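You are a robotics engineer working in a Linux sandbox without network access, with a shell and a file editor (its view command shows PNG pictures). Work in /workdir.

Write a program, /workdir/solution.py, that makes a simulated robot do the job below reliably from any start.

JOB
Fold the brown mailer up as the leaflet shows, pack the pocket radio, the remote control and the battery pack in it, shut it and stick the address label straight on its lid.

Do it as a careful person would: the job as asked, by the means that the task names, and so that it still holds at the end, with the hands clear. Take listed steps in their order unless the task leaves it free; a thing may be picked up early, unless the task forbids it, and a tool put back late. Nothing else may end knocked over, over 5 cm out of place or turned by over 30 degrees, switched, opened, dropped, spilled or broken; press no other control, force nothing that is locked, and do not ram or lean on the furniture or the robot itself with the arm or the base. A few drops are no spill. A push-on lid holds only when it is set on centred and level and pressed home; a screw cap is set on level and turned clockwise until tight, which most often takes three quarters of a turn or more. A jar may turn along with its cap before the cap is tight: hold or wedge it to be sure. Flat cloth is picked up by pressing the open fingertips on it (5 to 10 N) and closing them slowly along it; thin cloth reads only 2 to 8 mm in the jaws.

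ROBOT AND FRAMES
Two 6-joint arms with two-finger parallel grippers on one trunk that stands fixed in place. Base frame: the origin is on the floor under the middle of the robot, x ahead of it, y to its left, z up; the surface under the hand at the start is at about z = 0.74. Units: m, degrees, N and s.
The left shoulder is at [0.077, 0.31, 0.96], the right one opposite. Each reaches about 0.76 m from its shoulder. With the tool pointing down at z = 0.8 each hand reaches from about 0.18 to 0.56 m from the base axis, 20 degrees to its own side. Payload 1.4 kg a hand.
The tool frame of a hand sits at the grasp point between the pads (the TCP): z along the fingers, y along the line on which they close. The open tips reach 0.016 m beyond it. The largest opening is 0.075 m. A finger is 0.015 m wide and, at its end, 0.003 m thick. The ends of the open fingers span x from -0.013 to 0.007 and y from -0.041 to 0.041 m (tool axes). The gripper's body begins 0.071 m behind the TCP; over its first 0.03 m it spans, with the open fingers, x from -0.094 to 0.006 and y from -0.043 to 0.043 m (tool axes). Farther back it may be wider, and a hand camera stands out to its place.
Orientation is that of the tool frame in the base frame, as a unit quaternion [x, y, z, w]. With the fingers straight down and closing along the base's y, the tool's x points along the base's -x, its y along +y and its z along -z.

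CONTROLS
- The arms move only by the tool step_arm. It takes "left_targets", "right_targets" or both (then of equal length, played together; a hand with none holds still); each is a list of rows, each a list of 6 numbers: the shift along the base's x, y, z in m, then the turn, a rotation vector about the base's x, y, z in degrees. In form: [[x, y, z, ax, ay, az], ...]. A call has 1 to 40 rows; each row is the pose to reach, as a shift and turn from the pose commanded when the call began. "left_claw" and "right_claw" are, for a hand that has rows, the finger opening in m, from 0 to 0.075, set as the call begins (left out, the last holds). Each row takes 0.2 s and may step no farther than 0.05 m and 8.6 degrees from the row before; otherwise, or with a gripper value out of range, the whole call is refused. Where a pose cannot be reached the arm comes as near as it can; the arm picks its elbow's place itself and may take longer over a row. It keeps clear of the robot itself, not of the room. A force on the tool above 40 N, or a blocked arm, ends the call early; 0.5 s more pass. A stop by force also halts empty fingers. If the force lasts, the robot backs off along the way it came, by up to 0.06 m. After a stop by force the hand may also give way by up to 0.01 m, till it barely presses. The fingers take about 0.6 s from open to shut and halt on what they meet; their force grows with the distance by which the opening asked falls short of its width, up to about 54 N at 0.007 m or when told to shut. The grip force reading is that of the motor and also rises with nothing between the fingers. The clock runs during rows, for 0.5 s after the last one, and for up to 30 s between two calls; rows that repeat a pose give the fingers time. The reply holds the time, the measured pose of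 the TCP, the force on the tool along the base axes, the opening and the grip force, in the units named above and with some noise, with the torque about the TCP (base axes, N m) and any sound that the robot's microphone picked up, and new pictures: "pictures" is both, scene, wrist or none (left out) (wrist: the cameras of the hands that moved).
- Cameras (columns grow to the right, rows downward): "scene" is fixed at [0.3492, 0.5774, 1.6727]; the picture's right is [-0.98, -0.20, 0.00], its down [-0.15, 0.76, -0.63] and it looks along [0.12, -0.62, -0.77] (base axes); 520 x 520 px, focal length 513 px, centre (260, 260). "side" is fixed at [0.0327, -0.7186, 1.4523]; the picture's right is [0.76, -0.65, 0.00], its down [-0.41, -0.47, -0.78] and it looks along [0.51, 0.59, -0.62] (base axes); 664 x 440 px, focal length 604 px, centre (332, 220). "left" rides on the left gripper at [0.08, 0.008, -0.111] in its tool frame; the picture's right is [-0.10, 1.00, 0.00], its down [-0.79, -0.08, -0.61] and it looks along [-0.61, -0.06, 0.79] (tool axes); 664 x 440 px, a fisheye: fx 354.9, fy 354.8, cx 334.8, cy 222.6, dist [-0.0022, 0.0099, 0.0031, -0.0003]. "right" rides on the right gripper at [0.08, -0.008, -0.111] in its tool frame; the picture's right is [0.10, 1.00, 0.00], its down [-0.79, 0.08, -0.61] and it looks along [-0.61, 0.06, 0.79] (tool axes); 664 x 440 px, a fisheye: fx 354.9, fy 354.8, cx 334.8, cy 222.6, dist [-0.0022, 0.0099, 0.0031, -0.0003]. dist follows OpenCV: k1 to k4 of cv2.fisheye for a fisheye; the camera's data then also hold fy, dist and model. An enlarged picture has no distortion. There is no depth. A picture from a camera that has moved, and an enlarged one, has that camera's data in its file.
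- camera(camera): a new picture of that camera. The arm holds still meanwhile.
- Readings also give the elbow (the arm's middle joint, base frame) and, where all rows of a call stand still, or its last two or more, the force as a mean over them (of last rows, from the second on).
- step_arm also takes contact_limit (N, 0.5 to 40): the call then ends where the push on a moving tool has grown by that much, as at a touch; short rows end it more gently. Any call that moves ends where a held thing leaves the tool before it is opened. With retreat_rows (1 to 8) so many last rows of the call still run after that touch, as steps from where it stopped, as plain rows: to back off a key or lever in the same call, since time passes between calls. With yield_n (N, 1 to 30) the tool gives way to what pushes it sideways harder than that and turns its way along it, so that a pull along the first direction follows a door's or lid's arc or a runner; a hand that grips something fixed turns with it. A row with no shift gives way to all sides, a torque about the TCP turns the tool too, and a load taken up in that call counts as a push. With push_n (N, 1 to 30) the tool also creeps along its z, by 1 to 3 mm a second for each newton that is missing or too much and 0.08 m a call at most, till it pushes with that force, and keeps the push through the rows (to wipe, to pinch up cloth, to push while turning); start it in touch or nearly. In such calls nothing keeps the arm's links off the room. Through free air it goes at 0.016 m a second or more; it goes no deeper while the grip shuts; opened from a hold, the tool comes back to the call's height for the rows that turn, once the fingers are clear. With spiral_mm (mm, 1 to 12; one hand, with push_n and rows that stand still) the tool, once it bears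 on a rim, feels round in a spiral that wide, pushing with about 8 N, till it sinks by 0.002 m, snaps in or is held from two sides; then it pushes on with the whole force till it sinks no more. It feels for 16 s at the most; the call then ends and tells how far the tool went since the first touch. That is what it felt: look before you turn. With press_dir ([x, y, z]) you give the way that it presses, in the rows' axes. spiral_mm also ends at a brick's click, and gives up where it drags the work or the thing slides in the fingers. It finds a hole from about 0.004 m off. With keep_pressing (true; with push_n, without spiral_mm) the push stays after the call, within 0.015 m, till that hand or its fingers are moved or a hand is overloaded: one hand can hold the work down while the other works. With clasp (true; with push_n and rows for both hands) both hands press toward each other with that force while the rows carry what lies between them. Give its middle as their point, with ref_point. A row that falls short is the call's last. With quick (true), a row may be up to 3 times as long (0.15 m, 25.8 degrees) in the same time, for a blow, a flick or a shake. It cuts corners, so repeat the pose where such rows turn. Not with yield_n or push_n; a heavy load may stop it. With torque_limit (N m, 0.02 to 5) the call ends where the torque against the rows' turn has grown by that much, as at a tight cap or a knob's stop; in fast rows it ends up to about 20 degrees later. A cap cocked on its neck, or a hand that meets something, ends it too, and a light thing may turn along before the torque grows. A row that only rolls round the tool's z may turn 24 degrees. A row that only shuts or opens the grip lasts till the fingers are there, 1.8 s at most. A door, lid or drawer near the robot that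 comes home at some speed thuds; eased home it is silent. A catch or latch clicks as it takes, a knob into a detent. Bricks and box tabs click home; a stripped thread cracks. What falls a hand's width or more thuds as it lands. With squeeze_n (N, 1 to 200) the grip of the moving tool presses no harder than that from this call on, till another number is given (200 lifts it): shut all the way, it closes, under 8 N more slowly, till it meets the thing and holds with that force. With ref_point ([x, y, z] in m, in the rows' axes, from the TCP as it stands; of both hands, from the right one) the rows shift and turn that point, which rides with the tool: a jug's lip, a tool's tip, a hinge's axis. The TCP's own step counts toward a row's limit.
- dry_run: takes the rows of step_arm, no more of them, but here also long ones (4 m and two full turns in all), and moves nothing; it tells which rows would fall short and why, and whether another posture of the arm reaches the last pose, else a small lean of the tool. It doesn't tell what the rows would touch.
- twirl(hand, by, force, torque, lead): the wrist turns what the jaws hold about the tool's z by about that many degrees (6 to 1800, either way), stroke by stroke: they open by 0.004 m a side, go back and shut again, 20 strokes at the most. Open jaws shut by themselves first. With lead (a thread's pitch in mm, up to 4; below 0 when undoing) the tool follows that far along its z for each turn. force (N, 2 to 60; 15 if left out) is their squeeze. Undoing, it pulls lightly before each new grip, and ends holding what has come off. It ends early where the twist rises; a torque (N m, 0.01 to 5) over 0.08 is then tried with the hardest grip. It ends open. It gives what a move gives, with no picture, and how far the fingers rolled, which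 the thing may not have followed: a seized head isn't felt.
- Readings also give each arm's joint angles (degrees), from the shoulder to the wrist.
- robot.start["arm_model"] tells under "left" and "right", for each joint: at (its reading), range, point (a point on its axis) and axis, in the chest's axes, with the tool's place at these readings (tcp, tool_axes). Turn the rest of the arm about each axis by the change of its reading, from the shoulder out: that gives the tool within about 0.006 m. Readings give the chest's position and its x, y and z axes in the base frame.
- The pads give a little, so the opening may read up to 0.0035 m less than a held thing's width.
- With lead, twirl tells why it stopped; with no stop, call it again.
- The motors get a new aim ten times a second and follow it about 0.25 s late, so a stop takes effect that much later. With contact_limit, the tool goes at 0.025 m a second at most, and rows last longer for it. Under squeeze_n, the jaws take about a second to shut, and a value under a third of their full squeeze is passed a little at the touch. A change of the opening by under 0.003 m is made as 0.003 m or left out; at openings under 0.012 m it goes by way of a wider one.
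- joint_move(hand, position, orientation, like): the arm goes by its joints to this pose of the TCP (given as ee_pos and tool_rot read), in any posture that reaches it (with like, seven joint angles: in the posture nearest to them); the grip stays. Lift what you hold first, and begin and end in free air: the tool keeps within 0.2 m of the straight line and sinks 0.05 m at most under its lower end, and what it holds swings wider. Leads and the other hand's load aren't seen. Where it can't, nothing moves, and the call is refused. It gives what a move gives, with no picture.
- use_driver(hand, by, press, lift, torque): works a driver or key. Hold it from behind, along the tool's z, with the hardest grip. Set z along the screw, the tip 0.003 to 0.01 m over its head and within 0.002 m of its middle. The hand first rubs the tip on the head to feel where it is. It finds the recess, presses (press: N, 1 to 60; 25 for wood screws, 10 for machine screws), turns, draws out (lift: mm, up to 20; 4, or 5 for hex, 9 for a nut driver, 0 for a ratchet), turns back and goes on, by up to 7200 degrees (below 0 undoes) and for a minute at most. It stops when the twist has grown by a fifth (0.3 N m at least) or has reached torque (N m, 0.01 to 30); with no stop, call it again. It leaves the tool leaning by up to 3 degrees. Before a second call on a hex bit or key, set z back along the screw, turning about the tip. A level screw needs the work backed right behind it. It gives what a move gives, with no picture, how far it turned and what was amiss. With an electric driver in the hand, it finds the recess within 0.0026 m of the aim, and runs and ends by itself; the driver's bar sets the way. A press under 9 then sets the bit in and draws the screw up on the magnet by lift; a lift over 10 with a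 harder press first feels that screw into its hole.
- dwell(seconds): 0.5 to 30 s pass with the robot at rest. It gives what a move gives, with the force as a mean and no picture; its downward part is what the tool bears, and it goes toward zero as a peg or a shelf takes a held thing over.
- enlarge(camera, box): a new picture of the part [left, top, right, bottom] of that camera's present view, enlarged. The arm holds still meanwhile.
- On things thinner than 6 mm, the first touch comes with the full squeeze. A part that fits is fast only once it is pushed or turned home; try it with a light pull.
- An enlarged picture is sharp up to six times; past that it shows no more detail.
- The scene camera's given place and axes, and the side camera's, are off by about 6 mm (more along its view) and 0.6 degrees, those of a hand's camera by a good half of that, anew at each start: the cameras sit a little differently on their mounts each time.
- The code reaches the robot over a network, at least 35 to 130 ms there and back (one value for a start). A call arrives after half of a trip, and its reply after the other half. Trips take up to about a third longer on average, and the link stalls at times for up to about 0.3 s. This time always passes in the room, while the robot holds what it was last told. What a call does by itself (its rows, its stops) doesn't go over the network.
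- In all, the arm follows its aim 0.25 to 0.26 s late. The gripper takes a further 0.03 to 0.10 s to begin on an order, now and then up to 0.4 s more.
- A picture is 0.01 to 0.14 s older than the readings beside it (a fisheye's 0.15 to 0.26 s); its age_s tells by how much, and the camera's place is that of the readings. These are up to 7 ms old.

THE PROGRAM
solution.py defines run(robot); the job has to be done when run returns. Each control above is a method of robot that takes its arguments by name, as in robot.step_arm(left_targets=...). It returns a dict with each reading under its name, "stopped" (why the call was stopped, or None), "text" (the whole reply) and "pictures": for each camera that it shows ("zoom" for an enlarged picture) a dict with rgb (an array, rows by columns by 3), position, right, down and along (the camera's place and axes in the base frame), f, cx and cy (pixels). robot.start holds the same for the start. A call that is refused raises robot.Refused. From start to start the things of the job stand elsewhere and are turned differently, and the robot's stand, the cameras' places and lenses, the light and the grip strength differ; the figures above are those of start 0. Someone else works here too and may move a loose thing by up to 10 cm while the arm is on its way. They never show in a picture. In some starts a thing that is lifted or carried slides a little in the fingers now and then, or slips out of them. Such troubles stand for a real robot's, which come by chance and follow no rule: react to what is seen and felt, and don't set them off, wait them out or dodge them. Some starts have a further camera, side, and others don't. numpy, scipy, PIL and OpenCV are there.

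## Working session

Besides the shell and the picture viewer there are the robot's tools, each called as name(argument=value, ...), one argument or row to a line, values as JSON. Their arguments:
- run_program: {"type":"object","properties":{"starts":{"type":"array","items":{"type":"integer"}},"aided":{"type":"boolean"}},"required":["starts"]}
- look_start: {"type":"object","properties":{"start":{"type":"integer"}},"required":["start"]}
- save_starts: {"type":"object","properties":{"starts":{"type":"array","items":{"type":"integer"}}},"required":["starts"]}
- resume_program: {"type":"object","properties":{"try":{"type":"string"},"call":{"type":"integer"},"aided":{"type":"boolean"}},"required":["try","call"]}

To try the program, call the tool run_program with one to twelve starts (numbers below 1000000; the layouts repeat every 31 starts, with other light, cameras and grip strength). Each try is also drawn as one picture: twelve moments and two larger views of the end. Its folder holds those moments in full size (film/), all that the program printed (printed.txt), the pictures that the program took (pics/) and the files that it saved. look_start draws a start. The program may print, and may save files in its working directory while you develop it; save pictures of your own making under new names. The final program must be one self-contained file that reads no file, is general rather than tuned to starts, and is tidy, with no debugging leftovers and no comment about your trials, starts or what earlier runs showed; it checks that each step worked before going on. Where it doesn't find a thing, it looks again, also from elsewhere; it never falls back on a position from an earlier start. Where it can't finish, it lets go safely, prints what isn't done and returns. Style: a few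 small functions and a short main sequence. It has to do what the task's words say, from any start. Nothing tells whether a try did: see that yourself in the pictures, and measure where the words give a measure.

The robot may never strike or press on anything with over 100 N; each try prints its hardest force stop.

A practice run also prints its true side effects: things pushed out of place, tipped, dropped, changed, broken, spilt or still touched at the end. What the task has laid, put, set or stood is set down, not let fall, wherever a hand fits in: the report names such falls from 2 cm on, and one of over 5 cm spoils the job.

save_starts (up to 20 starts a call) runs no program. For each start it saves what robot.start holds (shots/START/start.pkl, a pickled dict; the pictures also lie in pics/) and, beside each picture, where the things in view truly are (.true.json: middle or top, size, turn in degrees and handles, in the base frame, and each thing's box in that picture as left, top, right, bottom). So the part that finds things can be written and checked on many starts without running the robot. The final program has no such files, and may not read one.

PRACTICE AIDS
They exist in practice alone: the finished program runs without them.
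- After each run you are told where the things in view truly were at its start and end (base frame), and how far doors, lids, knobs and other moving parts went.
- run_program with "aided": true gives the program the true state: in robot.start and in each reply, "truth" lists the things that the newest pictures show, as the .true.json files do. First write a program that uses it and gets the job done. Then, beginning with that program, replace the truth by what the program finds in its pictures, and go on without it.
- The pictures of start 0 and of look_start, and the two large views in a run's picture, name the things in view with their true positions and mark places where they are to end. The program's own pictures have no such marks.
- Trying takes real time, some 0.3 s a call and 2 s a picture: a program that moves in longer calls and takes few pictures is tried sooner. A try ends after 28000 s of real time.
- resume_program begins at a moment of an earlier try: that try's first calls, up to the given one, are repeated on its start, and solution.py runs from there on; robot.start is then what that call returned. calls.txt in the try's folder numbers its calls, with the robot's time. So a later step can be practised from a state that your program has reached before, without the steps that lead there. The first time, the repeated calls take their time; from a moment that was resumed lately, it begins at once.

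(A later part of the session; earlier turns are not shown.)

run_program(
  starts=[116,99,93,94,95,97,98,100],
  aided=true,
)

```text
start 116: the program ran to its end; ended at 905 s after 516 calls; force stops 0; side effects: none; picture: runs/141_start116/film.png
truly, at the start (base frame, m): brown mailer middle [0.301, -0.111, 0.741], turned -71.0 degrees; pocket radio middle [0.288, 0.216, 0.748], turned -76.0 degrees; brown mailer inside top [0.304, -0.11, 0.743], turned -71.0 degrees; remote control middle [0.412, 0.271, 0.748], turned -91.0 degrees; battery pack middle [0.483, 0.208, 0.748], turned -53.0 degrees; address label middle [0.428, -0.467, 0.815], turned -94.0 degrees; brown mailer left inner wall middle [0.233, 0.084, 0.741], turned to 0.0 degrees (shut 90.0, open 0.0); brown mailer left wall top middle [0.245, 0.049, 0.741], turned to 0.0 degrees (shut 90.0, open 0.0); brown mailer left back ear middle [0.344, 0.03, 0.741], turned to 0.0 degrees (shut 90.0, open 0.0); brown mailer left outer wall middle [0.257, 0.014, 0.741], turned to -0.0 degrees (shut 90.0, open 0.0); brown mailer left lid wing middle [0.429, 0.052, 0.741], turned to 0.0 degrees (shut 90.0, open 0.0); brown mailer back wall middle [0.384, -0.082, 0.741], turned to -0.0 degrees (shut 90.0, open 0.0); brown mailer front wall middle [0.218, -0.14, 0.741], turned to -0.0 degrees (shut 90.0, open 0.0); brown mailer right outer wall middle [0.344, -0.236, 0.741], turned to -0.0 degrees (shut 90.0, open 0.0); brown mailer right back ear middle [0.421, -0.195, 0.741], turned to 0.0 degrees (shut 90.0, open 0.0); brown mailer right front ear middle [0.258, -0.252, 0.741], turned to -0.0 degrees (shut 90.0, open 0.0)
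truly, at the end (base frame, m): address label middle [0.445, -0.014, 0.809], turned -70.0 degrees; brown mailer left wall top middle [0.408, 0.086, 0.81], turned to 83.8 degrees (shut 90.0, open 0.0); brown mailer right wall top middle [0.476, -0.092, 0.81], turned to 84.5 degrees (shut 90.0, open 0.0); brown mailer left outer wall middle [0.407, 0.089, 0.776], turned to 89.6 degrees (shut 90.0, open 0.0); brown mailer left lid wing middle [0.412, 0.079, 0.782], turned to 89.1 degrees (shut 90.0, open 0.0); brown mailer left inner wall middle [0.409, 0.083, 0.777], turned to 95.6 degrees (shut 90.0, open 0.0); brown mailer right outer wall middle [0.477, -0.095, 0.776], turned to 89.6 degrees (shut 90.0, open 0.0); brown mailer right lid wing middle [0.474, -0.084, 0.782], turned to 89.1 degrees (shut 90.0, open 0.0); brown mailer right inner wall middle [0.474, -0.088, 0.777], turned to 94.9 degrees (shut 90.0, open 0.0); brown mailer lid middle [0.442, -0.003, 0.807], turned to 91.4 degrees (shut 90.0, open 0.0); brown mailer front wall middle [0.391, -0.022, 0.775], turned to 89.3 degrees (shut 90.0, open 0.0); brown mailer tuck flap middle [0.394, -0.021, 0.774], turned to 88.2 degrees (shut 90.0, open 0.0); brown mailer back wall middle [0.492, 0.016, 0.776], turned to 91.1 degrees (shut 90.0, open 0.0); label feeder middle [0.466, -0.47, 0.777], turned -94.0 degrees; mailer leaflet middle [0.783, -0.131, 0.873], turned -102.0 degrees; teal shorts middle [0.539, 0.509, 0.776], its own corners (two of the hem, then the upper outer ends) [[0.489, 0.521, 0.741], [0.495, 0.403, 0.741], [0.605, 0.391, 0.744], [0.627, 0.54, 0.742]], the middle of its top edge [0.559, 0.433, 0.741], 18% lying open
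truly, parts that move: brown mailer left inner wall turns from 90 (shut) to 0 (open) degrees: 0 at the start, -0.5 to 111.2 on the way, 95.6 at the end; brown mailer left wall top turns from 90 (shut) to 0 (open) degrees: 0 at the start, -0.6 to 96.9 on the way, 83.8 at the end; brown mailer left back ear turns from 90 (shut) to 0 (open) degrees: 0 at the start, 0 to 149.1 on the way, 89.5 at the end; brown mailer left outer wall turns from 90 (shut) to 0 (open) degrees: -0 at the start, -0 to 90.4 on the way, 89.6 at the end; brown mailer left lid wing turns from 90 (shut) to 0 (open) degrees: 0 at the start, 0 to 103 on the way, 89.1 at the end; brown mailer back wall turns from 90 (shut) to 0 (open) degrees: -0 at the start, -0.1 to 106.3 on the way, 91.1 at the end; brown mailer front wall turns from 90 (shut) to 0 (open) degrees: -0 at the start, -0 to 160.4 on the way, 89.3 at the end; brown mailer right outer wall turns from 90 (shut) to 0 (open) degrees: -0 at the start, -0 to 90.4 on the way, 89.6 at the end
all done 512 calls

start 99: the program ran to its end; ended at 787 s after 477 calls; force stops 0; side effects: none; picture: runs/141_start99/film.png
truly, at the start (base frame, m): brown mailer middle [0.429, -0.142, 0.741], turned -69.0 degrees; pocket radio middle [0.387, 0.153, 0.748], turned -112.0 degrees; brown mailer inside top [0.432, -0.141, 0.743], turned -69.0 degrees; remote control middle [0.477, 0.2, 0.748], turned -95.0 degrees; battery pack middle [0.549, 0.162, 0.748], turned -62.0 degrees; address label middle [0.479, -0.516, 0.815], turned -94.0 degrees; brown mailer front wall middle [0.347, -0.174, 0.741], turned to 0.0 degrees (shut 90.0, open 0.0); brown mailer right front ear middle [0.391, -0.284, 0.741], turned to -0.0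 degrees (shut 90.0, open 0.0); brown mailer right outer wall middle [0.476, -0.266, 0.741], turned to -0.0 degrees (shut 90.0, open 0.0); brown mailer left front ear middle [0.305, -0.062, 0.741], turned to -0.0 degrees (shut 90.0, open 0.0); brown mailer back wall middle [0.511, -0.11, 0.741], turned to -0.0 degrees (shut 90.0, open 0.0); brown mailer left outer wall middle [0.381, -0.018, 0.741], turned to -0.0 degrees (shut 90.0, open 0.0); brown mailer right wall top middle [0.49, -0.301, 0.741], turned to 0.0 degrees (shut 90.0, open 0.0); brown mailer right back ear middle [0.552, -0.222, 0.741], turned to 0.0 degrees (shut 90.0, open 0.0); brown mailer left wall top middle [0.368, 0.016, 0.741], turned to 0.0 degrees (shut 90.0, open 0.0); brown mailer right inner wall middle [0.503, -0.335, 0.741], turned to 0.0 degrees (shut 90.0, open 0.0)
truly, at the end (base frame, m): brown mailer middle [0.407, -0.074, 0.741], turned -65.0 degrees; pocket radio middle [0.411, -0.069, 0.751], turned -64.0 degrees; brown mailer inside top [0.41, -0.073, 0.743], turned -65.0 degrees; remote control middle [0.414, -0.071, 0.767], turned -65.0 degrees; battery pack middle [0.549, 0.162, 0.748], turned -62.0 degrees; address label middle [0.479, -0.516, 0.815], turned -94.0 degrees; brown mailer right wall top middle [0.448, -0.16, 0.81], turned to 85.3 degrees (shut 90.0, open 0.0); brown mailer right front ear middle [0.42, -0.173, 0.774], turned to 89.5 degrees (shut 90.0, open 0.0); brown mailer right lid wing middle [0.502, -0.153, 0.862], turned to 0.1 degrees (shut 90.0, open 0.0); brown mailer right outer wall middle [0.449, -0.163, 0.776], turned to 89.6 degrees (shut 90.0, open 0.0); brown mailer right inner wall middle [0.446, -0.157, 0.777], turned to 94.1 degrees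 (shut 90.0, open 0.0); brown mailer left lid wing middle [0.406, 0.049, 0.862], turned to 0.2 degrees (shut 90.0, open 0.0); brown mailer front wall middle [0.358, -0.098, 0.775], turned to 89.1 degrees (shut 90.0, open 0.0); brown mailer tuck flap middle [0.45, -0.054, 0.944], turned to 0.0 degrees (shut 90.0, open 0.0); brown mailer lid middle [0.454, -0.052, 0.862], turned to 4.0 degrees (shut 90.0, open 0.0); brown mailer left back ear middle [0.394, 0.025, 0.775], turned to 89.5 degrees (shut 90.0, open 0.0)
truly, parts that move: brown mailer front wall turns from 90 (shut) to 0 (open) degrees: 0 at the start, -2.2 to 161.4 on the way, 89.1 at the end; brown mailer right front ear turns from 90 (shut) to 0 (open) degrees: -0 at the start, -74.7 to 161.5 on the way, 89.5 at the end; brown mailer right outer wall turns from 90 (shut) to 0 (open) degrees: -0 at the start, -0 to 90.4 on the way, 89.6 at the end; brown mailer left front ear turns from 90 (shut) to 0 (open) degrees: -0 at the start, -78.8 to 162.8 on the way, 89.5 at the end; brown mailer back wall turns from 90 (shut) to 0 (open) degrees: -0 at the start, -0.9 to 110.8 on the way, 89 at the end; brown mailer left outer wall turns from 90 (shut) to 0 (open) degrees: -0 at the start, -0 to 90.4 on the way, 89.6 at the end; brown mailer right wall top turns from 90 (shut) to 0 (open) degrees: 0 at the start, -0.2 to 99.2 on the way, 85.3 at the end; brown mailer right back ear turns from 90 (shut) to 0 (open) degrees: 0 at the start, 0 to 147.7 on the way, 89.5 at the end
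raise_walls: stopped in row 4 (left hand): the arm was blocked (hand on something outside); the commanded pose is now the measured one
fold_left: the left back ear would not fold
fold_left: the left back ear would not fold
solution.py:1977: RuntimeWarning: invalid value encountered in cast
  log('  #%d t%.0f'%(job.link.n,job.link.last['time_s']),where(),*['%s%s>%s o%.1f f%s s%.0f'%(a.name[0].upper(),job.box.local(rows[a][-1].tip).round().astype(int),job.tip(a).round().astype(int),a.opening,(job.box.axes.T@a.force()).round().astype(int),a.strain) for a in rows],job.link.last.get('heard') or '',e,(job.link.last.get('stopped') or '')[:40],*['other s%.0f'%a.strain for a in job.arms if a not in rows and a.aim.load.any()])
 ** On entry to DLASCL parameter number  4 had an illegal value
 ** On entry to DLASCL parameter number  4 had an illegal value
f.jacobian(self.q)[:3].T * scale[:, None], STIFFNESS * give * scale, rcond=None)[0]
           ~~~~~~~~~~~~~~~^^^^^^^^^^^^^^^^^^^^^^^^^^^^^^^^^^^^^^^^^^^^^^^^^^^^^^^^^^^^^^^^^^^^^^^^^^^^^^^^^^^^
    x, resids, rank, s = _umath_linalg.lstsq(a, b, rcond,
                         ~~~~~~~~~~~~~~~~~~~^^^^^^^^^^^^^
                                             signature=signature)
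                                             ^^^^^^^^^^^^^^^^^^^^
    raise LinAlgError("SVD did not converge in Linear Least Squares")
numpy.linalg.LinAlgError: SVD did not converge in Linear Least Squares

start 93: the program ran to its end; ended at 564 s after 318 calls; force stops 1, the hardest at 40 N; side effects: none; picture: runs/141_start93/film.png
truly, at the start (base frame, m): brown mailer middle [0.453, -0.14, 0.741], turned -129.0 degrees; pocket radio middle [0.407, 0.209, 0.748], turned -94.0 degrees; brown mailer inside top [0.456, -0.143, 0.743], turned -129.0 degrees; remote control middle [0.486, 0.251, 0.748], turned -89.0 degrees; battery pack middle [0.594, 0.232, 0.748], turned -75.0 degrees; address label middle [0.534, -0.466, 0.815], turned -98.0 degrees; brown mailer right front ear middle [0.311, -0.179, 0.741], turned to -0.0 degrees (shut 90.0, open 0.0); brown mailer right outer wall middle [0.37, -0.244, 0.741], turned to -0.0 degrees (shut 90.0, open 0.0); brown mailer right wall top middle [0.346, -0.273, 0.741], turned to -0.0 degrees (shut 90.0, open 0.0); brown mailer right inner wall middle [0.323, -0.301, 0.741], turned to 0.0 degrees (shut 90.0, open 0.0); brown mailer front wall middle [0.384, -0.085, 0.741], turned to 0.0 degrees (shut 90.0, open 0.0); brown mailer right back ear middle [0.446, -0.287, 0.741], turned to 0.0 degrees (shut 90.0, open 0.0); brown mailer back wall middle [0.521, -0.195, 0.741], turned to -0.0 degrees (shut 90.0, open 0.0); brown mailer right lid wing middle [0.518, -0.337, 0.741], turned to 0.0 degrees (shut 90.0, open 0.0); brown mailer left front ear middle [0.459, 0.007, 0.741], turned to -0.0 degrees (shut 90.0, open 0.0); brown mailer lid middle [0.589, -0.249, 0.741], turned to -0.0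 degrees (shut 90.0, open 0.0)
truly, at the end (base frame, m): brown mailer middle [0.399, -0.102, 0.742], turned -90.0 degrees; pocket radio middle [0.407, 0.209, 0.748], turned -94.0 degrees; brown mailer inside top [0.403, -0.102, 0.743], turned -90.0 degrees; remote control middle [0.486, 0.251, 0.748], turned -89.0 degrees; battery pack middle [0.594, 0.232, 0.748], turned -75.0 degrees; address label middle [0.534, -0.466, 0.815], turned -98.0 degrees; brown mailer right front ear middle [0.326, -0.216, 0.772], turned to -39.5 degrees (shut 90.0, open 0.0); brown mailer left inner wall middle [0.397, 0.104, 0.742], turned to -0.1 degrees (shut 90.0, open 0.0); brown mailer left front ear middle [0.363, -0.006, 0.777], turned to 87.2 degrees (shut 90.0, open 0.0); brown mailer left wall top middle [0.398, 0.068, 0.742], turned to 0.1 degrees (shut 90.0, open 0.0); brown mailer front wall middle [0.34, -0.103, 0.775], turned to 82.2 degrees (shut 90.0, open 0.0); brown mailer left outer wall middle [0.398, 0.03, 0.741], turned to -0.0 degrees (shut 90.0, open 0.0); brown mailer left back ear middle [0.461, 0.009, 0.778], turned to 49.5 degrees (shut 90.0, open 0.0); brown mailer right outer wall middle [0.4, -0.235, 0.742], turned to 0.2 degrees (shut 90.0, open 0.0); brown mailer left lid wing middle [0.532, 0.011, 0.831], turned to 1.0 degrees (shut 90.0, open 0.0); brown mailer right wall top middle [0.4, -0.272, 0.742], turned to -0.1 degrees (shut 90.0, open 0.0)
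truly, parts that move: brown mailer right front ear turns from 90 (shut) to 0 (open) degrees: -0 at the start, -71.2 to 0.1 on the way, -39.5 at the end; brown mailer right outer wall turns from 90 (shut) to 0 (open) degrees: -0 at the start, -0 to 0.7 on the way, 0.2 at the end; brown mailer right wall top turns from 90 (shut) to 0 (open) degrees: -0 at the start, -0.1 to 0.1 on the way, -0.1 at the end; brown mailer right inner wall turns from 90 (shut) to 0 (open) degrees: 0 at the start, -0.1 to 0 on the way, -0.1 at the end; brown mailer front wall turns from 90 (shut) to 0 (open) degrees: 0 at the start, -0.5 to 160.7 on the way, 82.2 at the end; brown mailer right back ear turns from 90 (shut) to 0 (open) degrees: 0 at the start, 0 to 0.2 on the way, 0.2 at the end; brown mailer back wall turns from 90 (shut) to 0 (open) degrees: -0 at the start, -0.1 to 108.6 on the way, 46 at the end; brown mailer right lid wing turns from 90 (shut) to 0 (open) degrees: 0 at the start, 0 to 0.1 on the way, 0.1 at the end
raise_walls: stopped in row 17 (right hand): the force on the tool passed its limit at 40 N (the readings are from after the stop); the commanded pose is now the measured one
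fold_left: the left back ear would not fold
fold_left: the left back ear would not fold
fold_left: the left back ear would not fold
fold_left: the left back ear would not fold
fold_left: the left back ear would not fold
FAILED 2 fold_left the left back ear would not fold

start 94: the program ran to its end; ended at 867 s after 505 calls; force stops 0; side effects: none; picture: runs/141_start94/film.png
truly, at the start (base frame, m): brown mailer middle [0.327, 0.022, 0.741], turned -88.0 degrees; pocket radio middle [0.295, 0.326, 0.748], turned -97.0 degrees; brown mailer inside top [0.331, 0.022, 0.743], turned -88.0 degrees; remote control middle [0.406, 0.359, 0.748], turned -92.0 degrees; battery pack middle [0.472, 0.336, 0.748], turned -71.0 degrees; address label middle [0.389, -0.352, 0.815], turned -75.0 degrees; brown mailer right front ear middle [0.245, -0.101, 0.741], turned to -0.0 degrees (shut 90.0, open 0.0); brown mailer left inner wall middle [0.318, 0.228, 0.741], turned to 0.0 degrees (shut 90.0, open 0.0); brown mailer front wall middle [0.239, 0.018, 0.741], turned to 0.0 degrees (shut 90.0, open 0.0); brown mailer right outer wall middle [0.332, -0.111, 0.741], turned to -0.0 degrees (shut 90.0, open 0.0); brown mailer left wall top middle [0.32, 0.191, 0.741], turned to 0.0 degrees (shut 90.0, open 0.0); brown mailer right wall top middle [0.334, -0.148, 0.741], turned to 0.0 degrees (shut 90.0, open 0.0); brown mailer right inner wall middle [0.335, -0.185, 0.741], turned to 0.0 degrees (shut 90.0, open 0.0); brown mailer right back ear middle [0.418, -0.093, 0.741], turned to 0.0 degrees (shut 90.0, open 0.0); brown mailer left outer wall middle [0.321, 0.154, 0.741], turned to -0.0 degrees (shut 90.0, open 0.0); brown mailer back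 wall middle [0.415, 0.025, 0.741], turned to -0.0 degrees (shut 90.0, open 0.0)
truly, at the end (base frame, m): address label middle [0.433, -0.027, 0.809], turned -71.0 degrees; brown mailer left wall top middle [0.392, 0.081, 0.81], turned to 84.3 degrees (shut 90.0, open 0.0); brown mailer right wall top middle [0.455, -0.098, 0.81], turned to 85.1 degrees (shut 90.0, open 0.0); brown mailer left outer wall middle [0.391, 0.085, 0.776], turned to 89.6 degrees (shut 90.0, open 0.0); brown mailer left lid wing middle [0.396, 0.075, 0.782], turned to 89.1 degrees (shut 90.0, open 0.0); brown mailer right outer wall middle [0.456, -0.101, 0.776], turned to 89.6 degrees (shut 90.0, open 0.0); brown mailer left inner wall middle [0.393, 0.078, 0.777], turned to 95.0 degrees (shut 90.0, open 0.0); brown mailer right lid wing middle [0.454, -0.09, 0.782], turned to 89.1 degrees (shut 90.0, open 0.0); brown mailer right inner wall middle [0.454, -0.095, 0.777], turned to 94.3 degrees (shut 90.0, open 0.0); label feeder middle [0.425, -0.343, 0.777], turned -75.0 degrees; brown mailer lid middle [0.424, -0.008, 0.807], turned to 91.4 degrees (shut 90.0, open 0.0); brown mailer front wall middle [0.372, -0.026, 0.775], turned to 89.3 degrees (shut 90.0, open 0.0); brown mailer tuck flap middle [0.375, -0.025, 0.774], turned to 88.2 degrees (shut 90.0, open 0.0); brown mailer back wall middle [0.474, 0.009, 0.776], turned to 91.1 degrees (shut 90.0, open 0.0); duster middle [0.445, -0.572, 0.761], its own corners [[0.521, -0.52, 0.741], [0.526, -0.598, 0.741], [0.37, -0.607, 0.741], [0.474, -0.53, 0.768]], 23% lying open; mailer leaflet middle [0.795, -0.038, 0.873], turned -89.0 degrees
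truly, parts that move: brown mailer right front ear turns from 90 (shut) to 0 (open) degrees: -0 at the start, -69.2 to 163.2 on the way, 89.5 at the end; brown mailer left inner wall turns from 90 (shut) to 0 (open) degrees: 0 at the start, -0.1 to 109.6 on the way, 95 at the end; brown mailer front wall turns from 90 (shut) to 0 (open) degrees: 0 at the start, 0 to 160.4 on the way, 89.3 at the end; brown mailer right outer wall turns from 90 (shut) to 0 (open) degrees: -0 at the start, -1.1 to 90.4 on the way, 89.6 at the end; brown mailer left wall top turns from 90 (shut) to 0 (open) degrees: 0 at the start, -0.1 to 98.6 on the way, 84.3 at the end; brown mailer right wall top turns from 90 (shut) to 0 (open) degrees: 0 at the start, -0.5 to 99.5 on the way, 85.1 at the end; brown mailer right inner wall turns from 90 (shut) to 0 (open) degrees: 0 at the start, -0.4 to 110 on the way, 94.3 at the end; brown mailer right back ear turns from 90 (shut) to 0 (open) degrees: 0 at the start, 0 to 147.8 on the way, 89.5 at the end
pack: the battery pack is not where it was
all done 501 calls

start 95: the program ran to its end; ended at 566 s after 323 calls; force stops 0; side effects: none; picture: runs/141_start95/film.png
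truly, at the start (base frame, m): brown mailer middle [0.409, -0.117, 0.741], turned -87.0 degrees; pocket radio middle [0.41, 0.188, 0.748], turned -93.0 degrees; brown mailer inside top [0.413, -0.117, 0.743], turned -87.0 degrees; remote control middle [0.496, 0.21, 0.748], turned -99.0 degrees; battery pack middle [0.588, 0.145, 0.748], turned -115.0 degrees; address label middle [0.504, -0.5, 0.815], turned -99.0 degrees; brown mailer front wall middle [0.321, -0.121, 0.741], turned to 0.0 degrees (shut 90.0, open 0.0); brown mailer right front ear middle [0.328, -0.24, 0.741], turned to -0.0 degrees (shut 90.0, open 0.0); brown mailer right outer wall middle [0.416, -0.249, 0.741], turned to -0.0 degrees (shut 90.0, open 0.0); brown mailer right wall top middle [0.417, -0.286, 0.741], turned to 0.0 degrees (shut 90.0, open 0.0); brown mailer left front ear middle [0.317, -0.002, 0.741], turned to -0.0 degrees (shut 90.0, open 0.0); brown mailer right inner wall middle [0.419, -0.323, 0.741], turned to 0.0 degrees (shut 90.0, open 0.0); brown mailer back wall middle [0.497, -0.112, 0.741], turned to -0.0 degrees (shut 90.0, open 0.0); brown mailer right back ear middle [0.501, -0.231, 0.741], turned to 0.0 degrees (shut 90.0, open 0.0); brown mailer left outer wall middle [0.402, 0.016, 0.741], turned to -0.0 degrees (shut 90.0, open 0.0); brown mailer left wall top middle [0.4, 0.053, 0.741], turned to 0.0 degrees (shut 90.0, open 0.0)
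truly, at the end (base frame, m): brown mailer middle [0.4, -0.127, 0.742], turned -89.0 degrees; pocket radio middle [0.41, 0.188, 0.748], turned -93.0 degrees; brown mailer inside top [0.404, -0.127, 0.743], turned -89.0 degrees; remote control middle [0.496, 0.21, 0.748], turned -99.0 degrees; battery pack middle [0.588, 0.145, 0.748], turned -115.0 degrees; address label middle [0.504, -0.5, 0.815], turned -99.0 degrees; brown mailer right front ear middle [0.33, -0.242, 0.772], turned to -40.6 degrees (shut 90.0, open 0.0); brown mailer left inner wall middle [0.396, 0.08, 0.742], turned to -0.1 degrees (shut 90.0, open 0.0); brown mailer front wall middle [0.342, -0.128, 0.775], turned to 83.6 degrees (shut 90.0, open 0.0); brown mailer left wall top middle [0.396, 0.043, 0.742], turned to 0.0 degrees (shut 90.0, open 0.0); brown mailer left front ear middle [0.364, -0.032, 0.777], turned to 87.9 degrees (shut 90.0, open 0.0); brown mailer left outer wall middle [0.397, 0.006, 0.742], turned to 0.0 degrees (shut 90.0, open 0.0); brown mailer right outer wall middle [0.403, -0.259, 0.742], turned to 0.4 degrees (shut 90.0, open 0.0); brown mailer left back ear middle [0.462, -0.014, 0.777], turned to 48.0 degrees (shut 90.0, open 0.0); brown mailer right wall top middle [0.404, -0.297, 0.742], turned to -0.1 degrees (shut 90.0, open 0.0); brown mailer right back ear middle [0.48, -0.244, 0.765], turned to 0.1 degrees (shut 90.0, open 0.0)
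truly, parts that move: brown mailer front wall turns from 90 (shut) to 0 (open) degrees: 0 at the start, -0.5 to 161.1 on the way, 83.6 at the end; brown mailer right front ear turns from 90 (shut) to 0 (open) degrees: -0 at the start, -72.9 to -0 on the way, -40.6 at the end; brown mailer right outer wall turns from 90 (shut) to 0 (open) degrees: -0 at the start, -0 to 0.8 on the way, 0.4 at the end; brown mailer right wall top turns from 90 (shut) to 0 (open) degrees: 0 at the start, -0.1 to 0.1 on the way, -0.1 at the end; brown mailer left front ear turns from 90 (shut) to 0 (open) degrees: -0 at the start, -77.6 to 165.8 on the way, 87.9 at the end; brown mailer right inner wall turns from 90 (shut) to 0 (open) degrees: 0 at the start, -0.1 to 0 on the way, -0.1 at the end; brown mailer back wall turns from 90 (shut) to 0 (open) degrees: -0 at the start, -0.2 to 108.8 on the way, 45.1 at the end; brown mailer right back ear turns from 90 (shut) to 0 (open) degrees: 0 at the start, 0 to 0.1 on the way, 0.1 at the end
fold_left: the left back ear would not fold
fold_left: the left back ear would not fold
fold_left: the left back ear would not fold
fold_left: the left back ear would not fold
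fold_left: the left back ear would not fold
FAILED 2 fold_left the left back ear would not fold

start 97: the program ran to its end; ended at 873 s after 497 calls; force stops 0; side effects: none; picture: runs/141_start97/film.png
truly, at the start (base frame, m): brown mailer middle [0.308, -0.177, 0.741], turned -99.0 degrees; pocket radio middle [0.282, 0.183, 0.748], turned -70.0 degrees; brown mailer inside top [0.312, -0.178, 0.743], turned -99.0 degrees; remote control middle [0.381, 0.214, 0.748], turned -89.0 degrees; battery pack middle [0.452, 0.145, 0.748], turned -79.0 degrees; address label middle [0.397, -0.51, 0.815], turned -84.0 degrees; brown mailer left inner wall middle [0.342, 0.027, 0.741], turned to 0.0 degrees (shut 90.0, open 0.0); brown mailer left wall top middle [0.336, -0.009, 0.741], turned to 0.0 degrees (shut 90.0, open 0.0); brown mailer left front ear middle [0.242, -0.046, 0.741], turned to -0.0 degrees (shut 90.0, open 0.0); brown mailer left outer wall middle [0.33, -0.046, 0.741], turned to -0.0 degrees (shut 90.0, open 0.0); brown mailer front wall middle [0.222, -0.163, 0.741], turned to 0.0 degrees (shut 90.0, open 0.0); brown mailer back wall middle [0.395, -0.191, 0.741], turned to -0.0 degrees (shut 90.0, open 0.0); brown mailer left back ear middle [0.413, -0.074, 0.741], turned to 0.0 degrees (shut 90.0, open 0.0); brown mailer right outer wall middle [0.287, -0.308, 0.741], turned to -0.0 degrees (shut 90.0, open 0.0); brown mailer right front ear middle [0.204, -0.28, 0.741], turned to -0.0 degrees (shut 90.0, open 0.0); brown mailer right back ear middle [0.374, -0.308, 0.741], turned to 0.0 degrees (shut 90.0, open 0.0)
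truly, at the end (base frame, m): address label middle [0.441, -0.029, 0.809], turned -71.0 degrees; brown mailer left wall top middle [0.4, 0.082, 0.81], turned to 84.9 degrees (shut 90.0, open 0.0); brown mailer right wall top middle [0.466, -0.097, 0.81], turned to 86.0 degrees (shut 90.0, open 0.0); brown mailer left outer wall middle [0.399, 0.085, 0.776], turned to 89.6 degrees (shut 90.0, open 0.0); brown mailer left lid wing middle [0.405, 0.075, 0.782], turned to 89.1 degrees (shut 90.0, open 0.0); brown mailer right outer wall middle [0.467, -0.1, 0.776], turned to 89.6 degrees (shut 90.0, open 0.0); brown mailer left inner wall middle [0.402, 0.079, 0.777], turned to 94.5 degrees (shut 90.0, open 0.0); brown mailer right lid wing middle [0.465, -0.089, 0.782], turned to 89.1 degrees (shut 90.0, open 0.0); brown mailer right inner wall middle [0.465, -0.093, 0.777], turned to 93.4 degrees (shut 90.0, open 0.0); brown mailer lid middle [0.433, -0.007, 0.807], turned to 91.4 degrees (shut 90.0, open 0.0); brown mailer front wall middle [0.382, -0.026, 0.775], turned to 89.3 degrees (shut 90.0, open 0.0); brown mailer tuck flap middle [0.385, -0.025, 0.774], turned to 88.2 degrees (shut 90.0, open 0.0); brown mailer back wall middle [0.483, 0.011, 0.776], turned to 91.1 degrees (shut 90.0, open 0.0); label feeder middle [0.434, -0.506, 0.777], turned -84.0 degrees; teal shorts middle [0.539, 0.459, 0.776], its own corners (two of the hem, then the upper outer ends) [[0.489, 0.471, 0.741], [0.495, 0.353, 0.741], [0.605, 0.341, 0.744], [0.627, 0.49, 0.742]], the middle of its top edge [0.559, 0.383, 0.741], 18% lying open; mailer leaflet middle [0.789, -0.174, 0.873], turned -93.0 degrees
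truly, parts that move: brown mailer left inner wall turns from 90 (shut) to 0 (open) degrees: 0 at the start, -0.9 to 110.2 on the way, 94.5 at the end; brown mailer left wall top turns from 90 (shut) to 0 (open) degrees: 0 at the start, -0.9 to 98.9 on the way, 84.9 at the end; brown mailer left front ear turns from 90 (shut) to 0 (open) degrees: -0 at the start, -77.7 to 165 on the way, 89.5 at the end; brown mailer left outer wall turns from 90 (shut) to 0 (open) degrees: -0 at the start, -0 to 90.4 on the way, 89.6 at the end; brown mailer front wall turns from 90 (shut) to 0 (open) degrees: 0 at the start, -0.2 to 161.1 on the way, 89.3 at the end; brown mailer back wall turns from 90 (shut) to 0 (open) degrees: -0 at the start, -0.1 to 108.6 on the way, 91.1 at the end; brown mailer left back ear turns from 90 (shut) to 0 (open) degrees: 0 at the start, 0 to 142.9 on the way, 89.5 at the end; brown mailer right outer wall turns from 90 (shut) to 0 (open) degrees: -0 at the start, -0 to 90.4 on the way, 89.6 at the end
all done 493 calls

start 98: the program ran to its end; ended at 888 s after 514 calls; force stops 0; side effects: none; picture: runs/141_start98/film.png
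truly, at the start (base frame, m): brown mailer middle [0.434, -0.062, 0.741], turned -76.0 degrees; pocket radio middle [0.39, 0.29, 0.748], turned -102.0 degrees; brown mailer inside top [0.438, -0.061, 0.743], turned -76.0 degrees; remote control middle [0.479, 0.273, 0.748], turned -97.0 degrees; battery pack middle [0.564, 0.252, 0.748], turned -100.0 degrees; address label middle [0.522, -0.347, 0.815], turned -117.0 degrees; brown mailer front wall middle [0.349, -0.083, 0.741], turned to 0.0 degrees (shut 90.0, open 0.0); brown mailer left inner wall middle [0.385, 0.139, 0.741], turned to 0.0 degrees (shut 90.0, open 0.0); brown mailer left wall top middle [0.394, 0.103, 0.741], turned to 0.0 degrees (shut 90.0, open 0.0); brown mailer right front ear middle [0.378, -0.198, 0.741], turned to -0.0 degrees (shut 90.0, open 0.0); brown mailer left outer wall middle [0.403, 0.067, 0.741], turned to -0.0 degrees (shut 90.0, open 0.0); brown mailer left front ear middle [0.322, 0.033, 0.741], turned to -0.0 degrees (shut 90.0, open 0.0); brown mailer right outer wall middle [0.465, -0.191, 0.741], turned to -0.0 degrees (shut 90.0, open 0.0); brown mailer left back ear middle [0.49, 0.074, 0.741], turned to 0.0 degrees (shut 90.0, open 0.0); brown mailer right wall top middle [0.474, -0.227, 0.741], turned to 0.0 degrees (shut 90.0, open 0.0); brown mailer back wall middle [0.52, -0.041, 0.741], turned to -0.0 degrees (shut 90.0, open 0.0)
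truly, at the end (base frame, m): address label middle [0.428, -0.012, 0.809], turned -110.0 degrees; brown mailer right wall top middle [0.404, -0.081, 0.81], turned to 85.5 degrees (shut 90.0, open 0.0); brown mailer left wall top middle [0.468, 0.099, 0.81], turned to 85.8 degrees (shut 90.0, open 0.0); brown mailer left front ear middle [0.439, 0.109, 0.774], turned to 89.5 degrees (shut 90.0, open 0.0); brown mailer right outer wall middle [0.403, -0.084, 0.776], turned to 89.6 degrees (shut 90.0, open 0.0); brown mailer left outer wall middle [0.469, 0.102, 0.776], turned to 89.6 degrees (shut 90.0, open 0.0); brown mailer right lid wing middle [0.408, -0.074, 0.782], turned to 89.1 degrees (shut 90.0, open 0.0); brown mailer left lid wing middle [0.467, 0.091, 0.782], turned to 89.1 degrees (shut 90.0, open 0.0); brown mailer right inner wall middle [0.405, -0.077, 0.777], turned to 93.9 degrees (shut 90.0, open 0.0); brown mailer left inner wall middle [0.466, 0.095, 0.777], turned to 93.6 degrees (shut 90.0, open 0.0); brown mailer lid middle [0.436, 0.009, 0.807], turned to 91.4 degrees (shut 90.0, open 0.0); brown mailer front wall middle [0.385, 0.027, 0.775], turned to 89.3 degrees (shut 90.0, open 0.0); brown mailer tuck flap middle [0.387, 0.026, 0.774], turned to 88.2 degrees (shut 90.0, open 0.0); label feeder middle [0.555, -0.364, 0.777], turned -117.0 degrees; teal shorts middle [0.639, 0.559, 0.776], its own corners (two of the hem, then the upper outer ends) [[0.589, 0.571, 0.741], [0.595, 0.453, 0.741], [0.705, 0.441, 0.744], [0.727, 0.59, 0.742]], the middle of its top edge [0.659, 0.483, 0.741], 18% lying open
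truly, parts that move: brown mailer front wall turns from 90 (shut) to 0 (open) degrees: 0 at the start, -1.9 to 160.7 on the way, 89.3 at the end; brown mailer left inner wall turns from 90 (shut) to 0 (open) degrees: 0 at the start, -0.4 to 110.9 on the way, 93.6 at the end; brown mailer left wall top turns from 90 (shut) to 0 (open) degrees: 0 at the start, -0.5 to 99.3 on the way, 85.8 at the end; brown mailer right front ear turns from 90 (shut) to 0 (open) degrees: -0 at the start, -71.7 to 163.9 on the way, 89.5 at the end; brown mailer left outer wall turns from 90 (shut) to 0 (open) degrees: -0 at the start, -0 to 90.4 on the way, 89.6 at the end; brown mailer left front ear turns from 90 (shut) to 0 (open) degrees: -0 at the start, -76.6 to 164.6 on the way, 89.5 at the end; brown mailer right outer wall turns from 90 (shut) to 0 (open) degrees: -0 at the start, -0 to 90.4 on the way, 89.6 at the end; brown mailer left back ear turns from 90 (shut) to 0 (open) degrees: 0 at the start, 0 to 146.1 on the way, 89.5 at the end
all done 510 calls

start 100: the program ran to its end; ended at 863 s after 497 calls; force stops 0; side effects: none; picture: runs/141_start100/film.png
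truly, at the start (base frame, m): brown mailer middle [0.378, -0.108, 0.741], turned -119.0 degrees; pocket radio middle [0.345, 0.229, 0.748], turned -86.0 degrees; brown mailer inside top [0.381, -0.11, 0.743], turned -119.0 degrees; remote control middle [0.434, 0.238, 0.748], turned -83.0 degrees; battery pack middle [0.544, 0.21, 0.748], turned -120.0 degrees; address label middle [0.442, -0.45, 0.815], turned -83.0 degrees; brown mailer right front ear middle [0.244, -0.169, 0.741], turned to -0.0 degrees (shut 90.0, open 0.0); brown mailer right outer wall middle [0.313, -0.223, 0.741], turned to -0.0 degrees (shut 90.0, open 0.0); brown mailer right wall top middle [0.294, -0.256, 0.741], turned to -0.0 degrees (shut 90.0, open 0.0); brown mailer front wall middle [0.301, -0.065, 0.741], turned to 0.0 degrees (shut 90.0, open 0.0); brown mailer left front ear middle [0.36, 0.038, 0.741], turned to -0.0 degrees (shut 90.0, open 0.0); brown mailer right inner wall middle [0.276, -0.288, 0.741], turned to 0.0 degrees (shut 90.0, open 0.0); brown mailer right back ear middle [0.395, -0.254, 0.741], turned to 0.0 degrees (shut 90.0, open 0.0); brown mailer back wall middle [0.454, -0.151, 0.741], turned to -0.0 degrees (shut 90.0, open 0.0); brown mailer left wall top middle [0.461, 0.04, 0.741], turned to 0.0 degrees (shut 90.0, open 0.0); brown mailer left inner wall middle [0.479, 0.072, 0.741], turned to 0.0 degrees (shut 90.0, open 0.0)
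truly, at the end (base frame, m): address label middle [0.433, -0.019, 0.809], turned -71.0 degrees; brown mailer left wall top middle [0.395, 0.088, 0.81], turned to 85.7 degrees (shut 90.0, open 0.0); brown mailer right wall top middle [0.458, -0.092, 0.81], turned to 87.6 degrees (shut 90.0, open 0.0); brown mailer left outer wall middle [0.393, 0.091, 0.776], turned to 89.6 degrees (shut 90.0, open 0.0); brown mailer left lid wing middle [0.399, 0.081, 0.782], turned to 89.1 degrees (shut 90.0, open 0.0); brown mailer left inner wall middle [0.396, 0.084, 0.777], turned to 93.7 degrees (shut 90.0, open 0.0); brown mailer right outer wall middle [0.459, -0.095, 0.776], turned to 89.6 degrees (shut 90.0, open 0.0); brown mailer right lid wing middle [0.456, -0.084, 0.782], turned to 89.1 degrees (shut 90.0, open 0.0); brown mailer right inner wall middle [0.456, -0.088, 0.776], turned to 91.8 degrees (shut 90.0, open 0.0); brown mailer lid middle [0.426, -0.002, 0.807], turned to 91.4 degrees (shut 90.0, open 0.0); brown mailer front wall middle [0.375, -0.02, 0.775], turned to 89.3 degrees (shut 90.0, open 0.0); brown mailer tuck flap middle [0.378, -0.019, 0.774], turned to 88.2 degrees (shut 90.0, open 0.0); brown mailer back wall middle [0.476, 0.016, 0.776], turned to 91.1 degrees (shut 90.0, open 0.0); label feeder middle [0.48, -0.445, 0.777], turned -83.0 degrees; teal shorts middle [0.589, 0.509, 0.776], its own corners (two of the hem, then the upper outer ends) [[0.539, 0.521, 0.741], [0.545, 0.403, 0.741], [0.655, 0.391, 0.744], [0.677, 0.54, 0.742]], the middle of its top edge [0.609, 0.433, 0.741], 18% lying open; mailer leaflet middle [0.822, -0.117, 0.873], turned -92.0 degrees
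truly, parts that move: brown mailer right front ear turns from 90 (shut) to 0 (open) degrees: -0 at the start, -73.7 to 164.9 on the way, 89.5 at the end; brown mailer right outer wall turns from 90 (shut) to 0 (open) degrees: -0 at the start, -0 to 90.4 on the way, 89.6 at the end; brown mailer right wall top turns from 90 (shut) to 0 (open) degrees: -0 at the start, -0.1 to 99.5 on the way, 87.6 at the end; brown mailer front wall turns from 90 (shut) to 0 (open) degrees: 0 at the start, -1.6 to 161.2 on the way, 89.3 at the end; brown mailer left front ear turns from 90 (shut) to 0 (open) degrees: -0 at the start, -78.2 to 165.6 on the way, 89.5 at the end; brown mailer right inner wall turns from 90 (shut) to 0 (open) degrees: 0 at the start, -0.1 to 109.6 on the way, 91.8 at the end; brown mailer right back ear turns from 90 (shut) to 0 (open) degrees: 0 at the start, 0 to 148.1 on the way, 89.5 at the end; brown mailer back wall turns from 90 (shut) to 0 (open) degrees: -0 at the start, -0.1 to 109.7 on the way, 91.1 at the end
all done 493 calls
```

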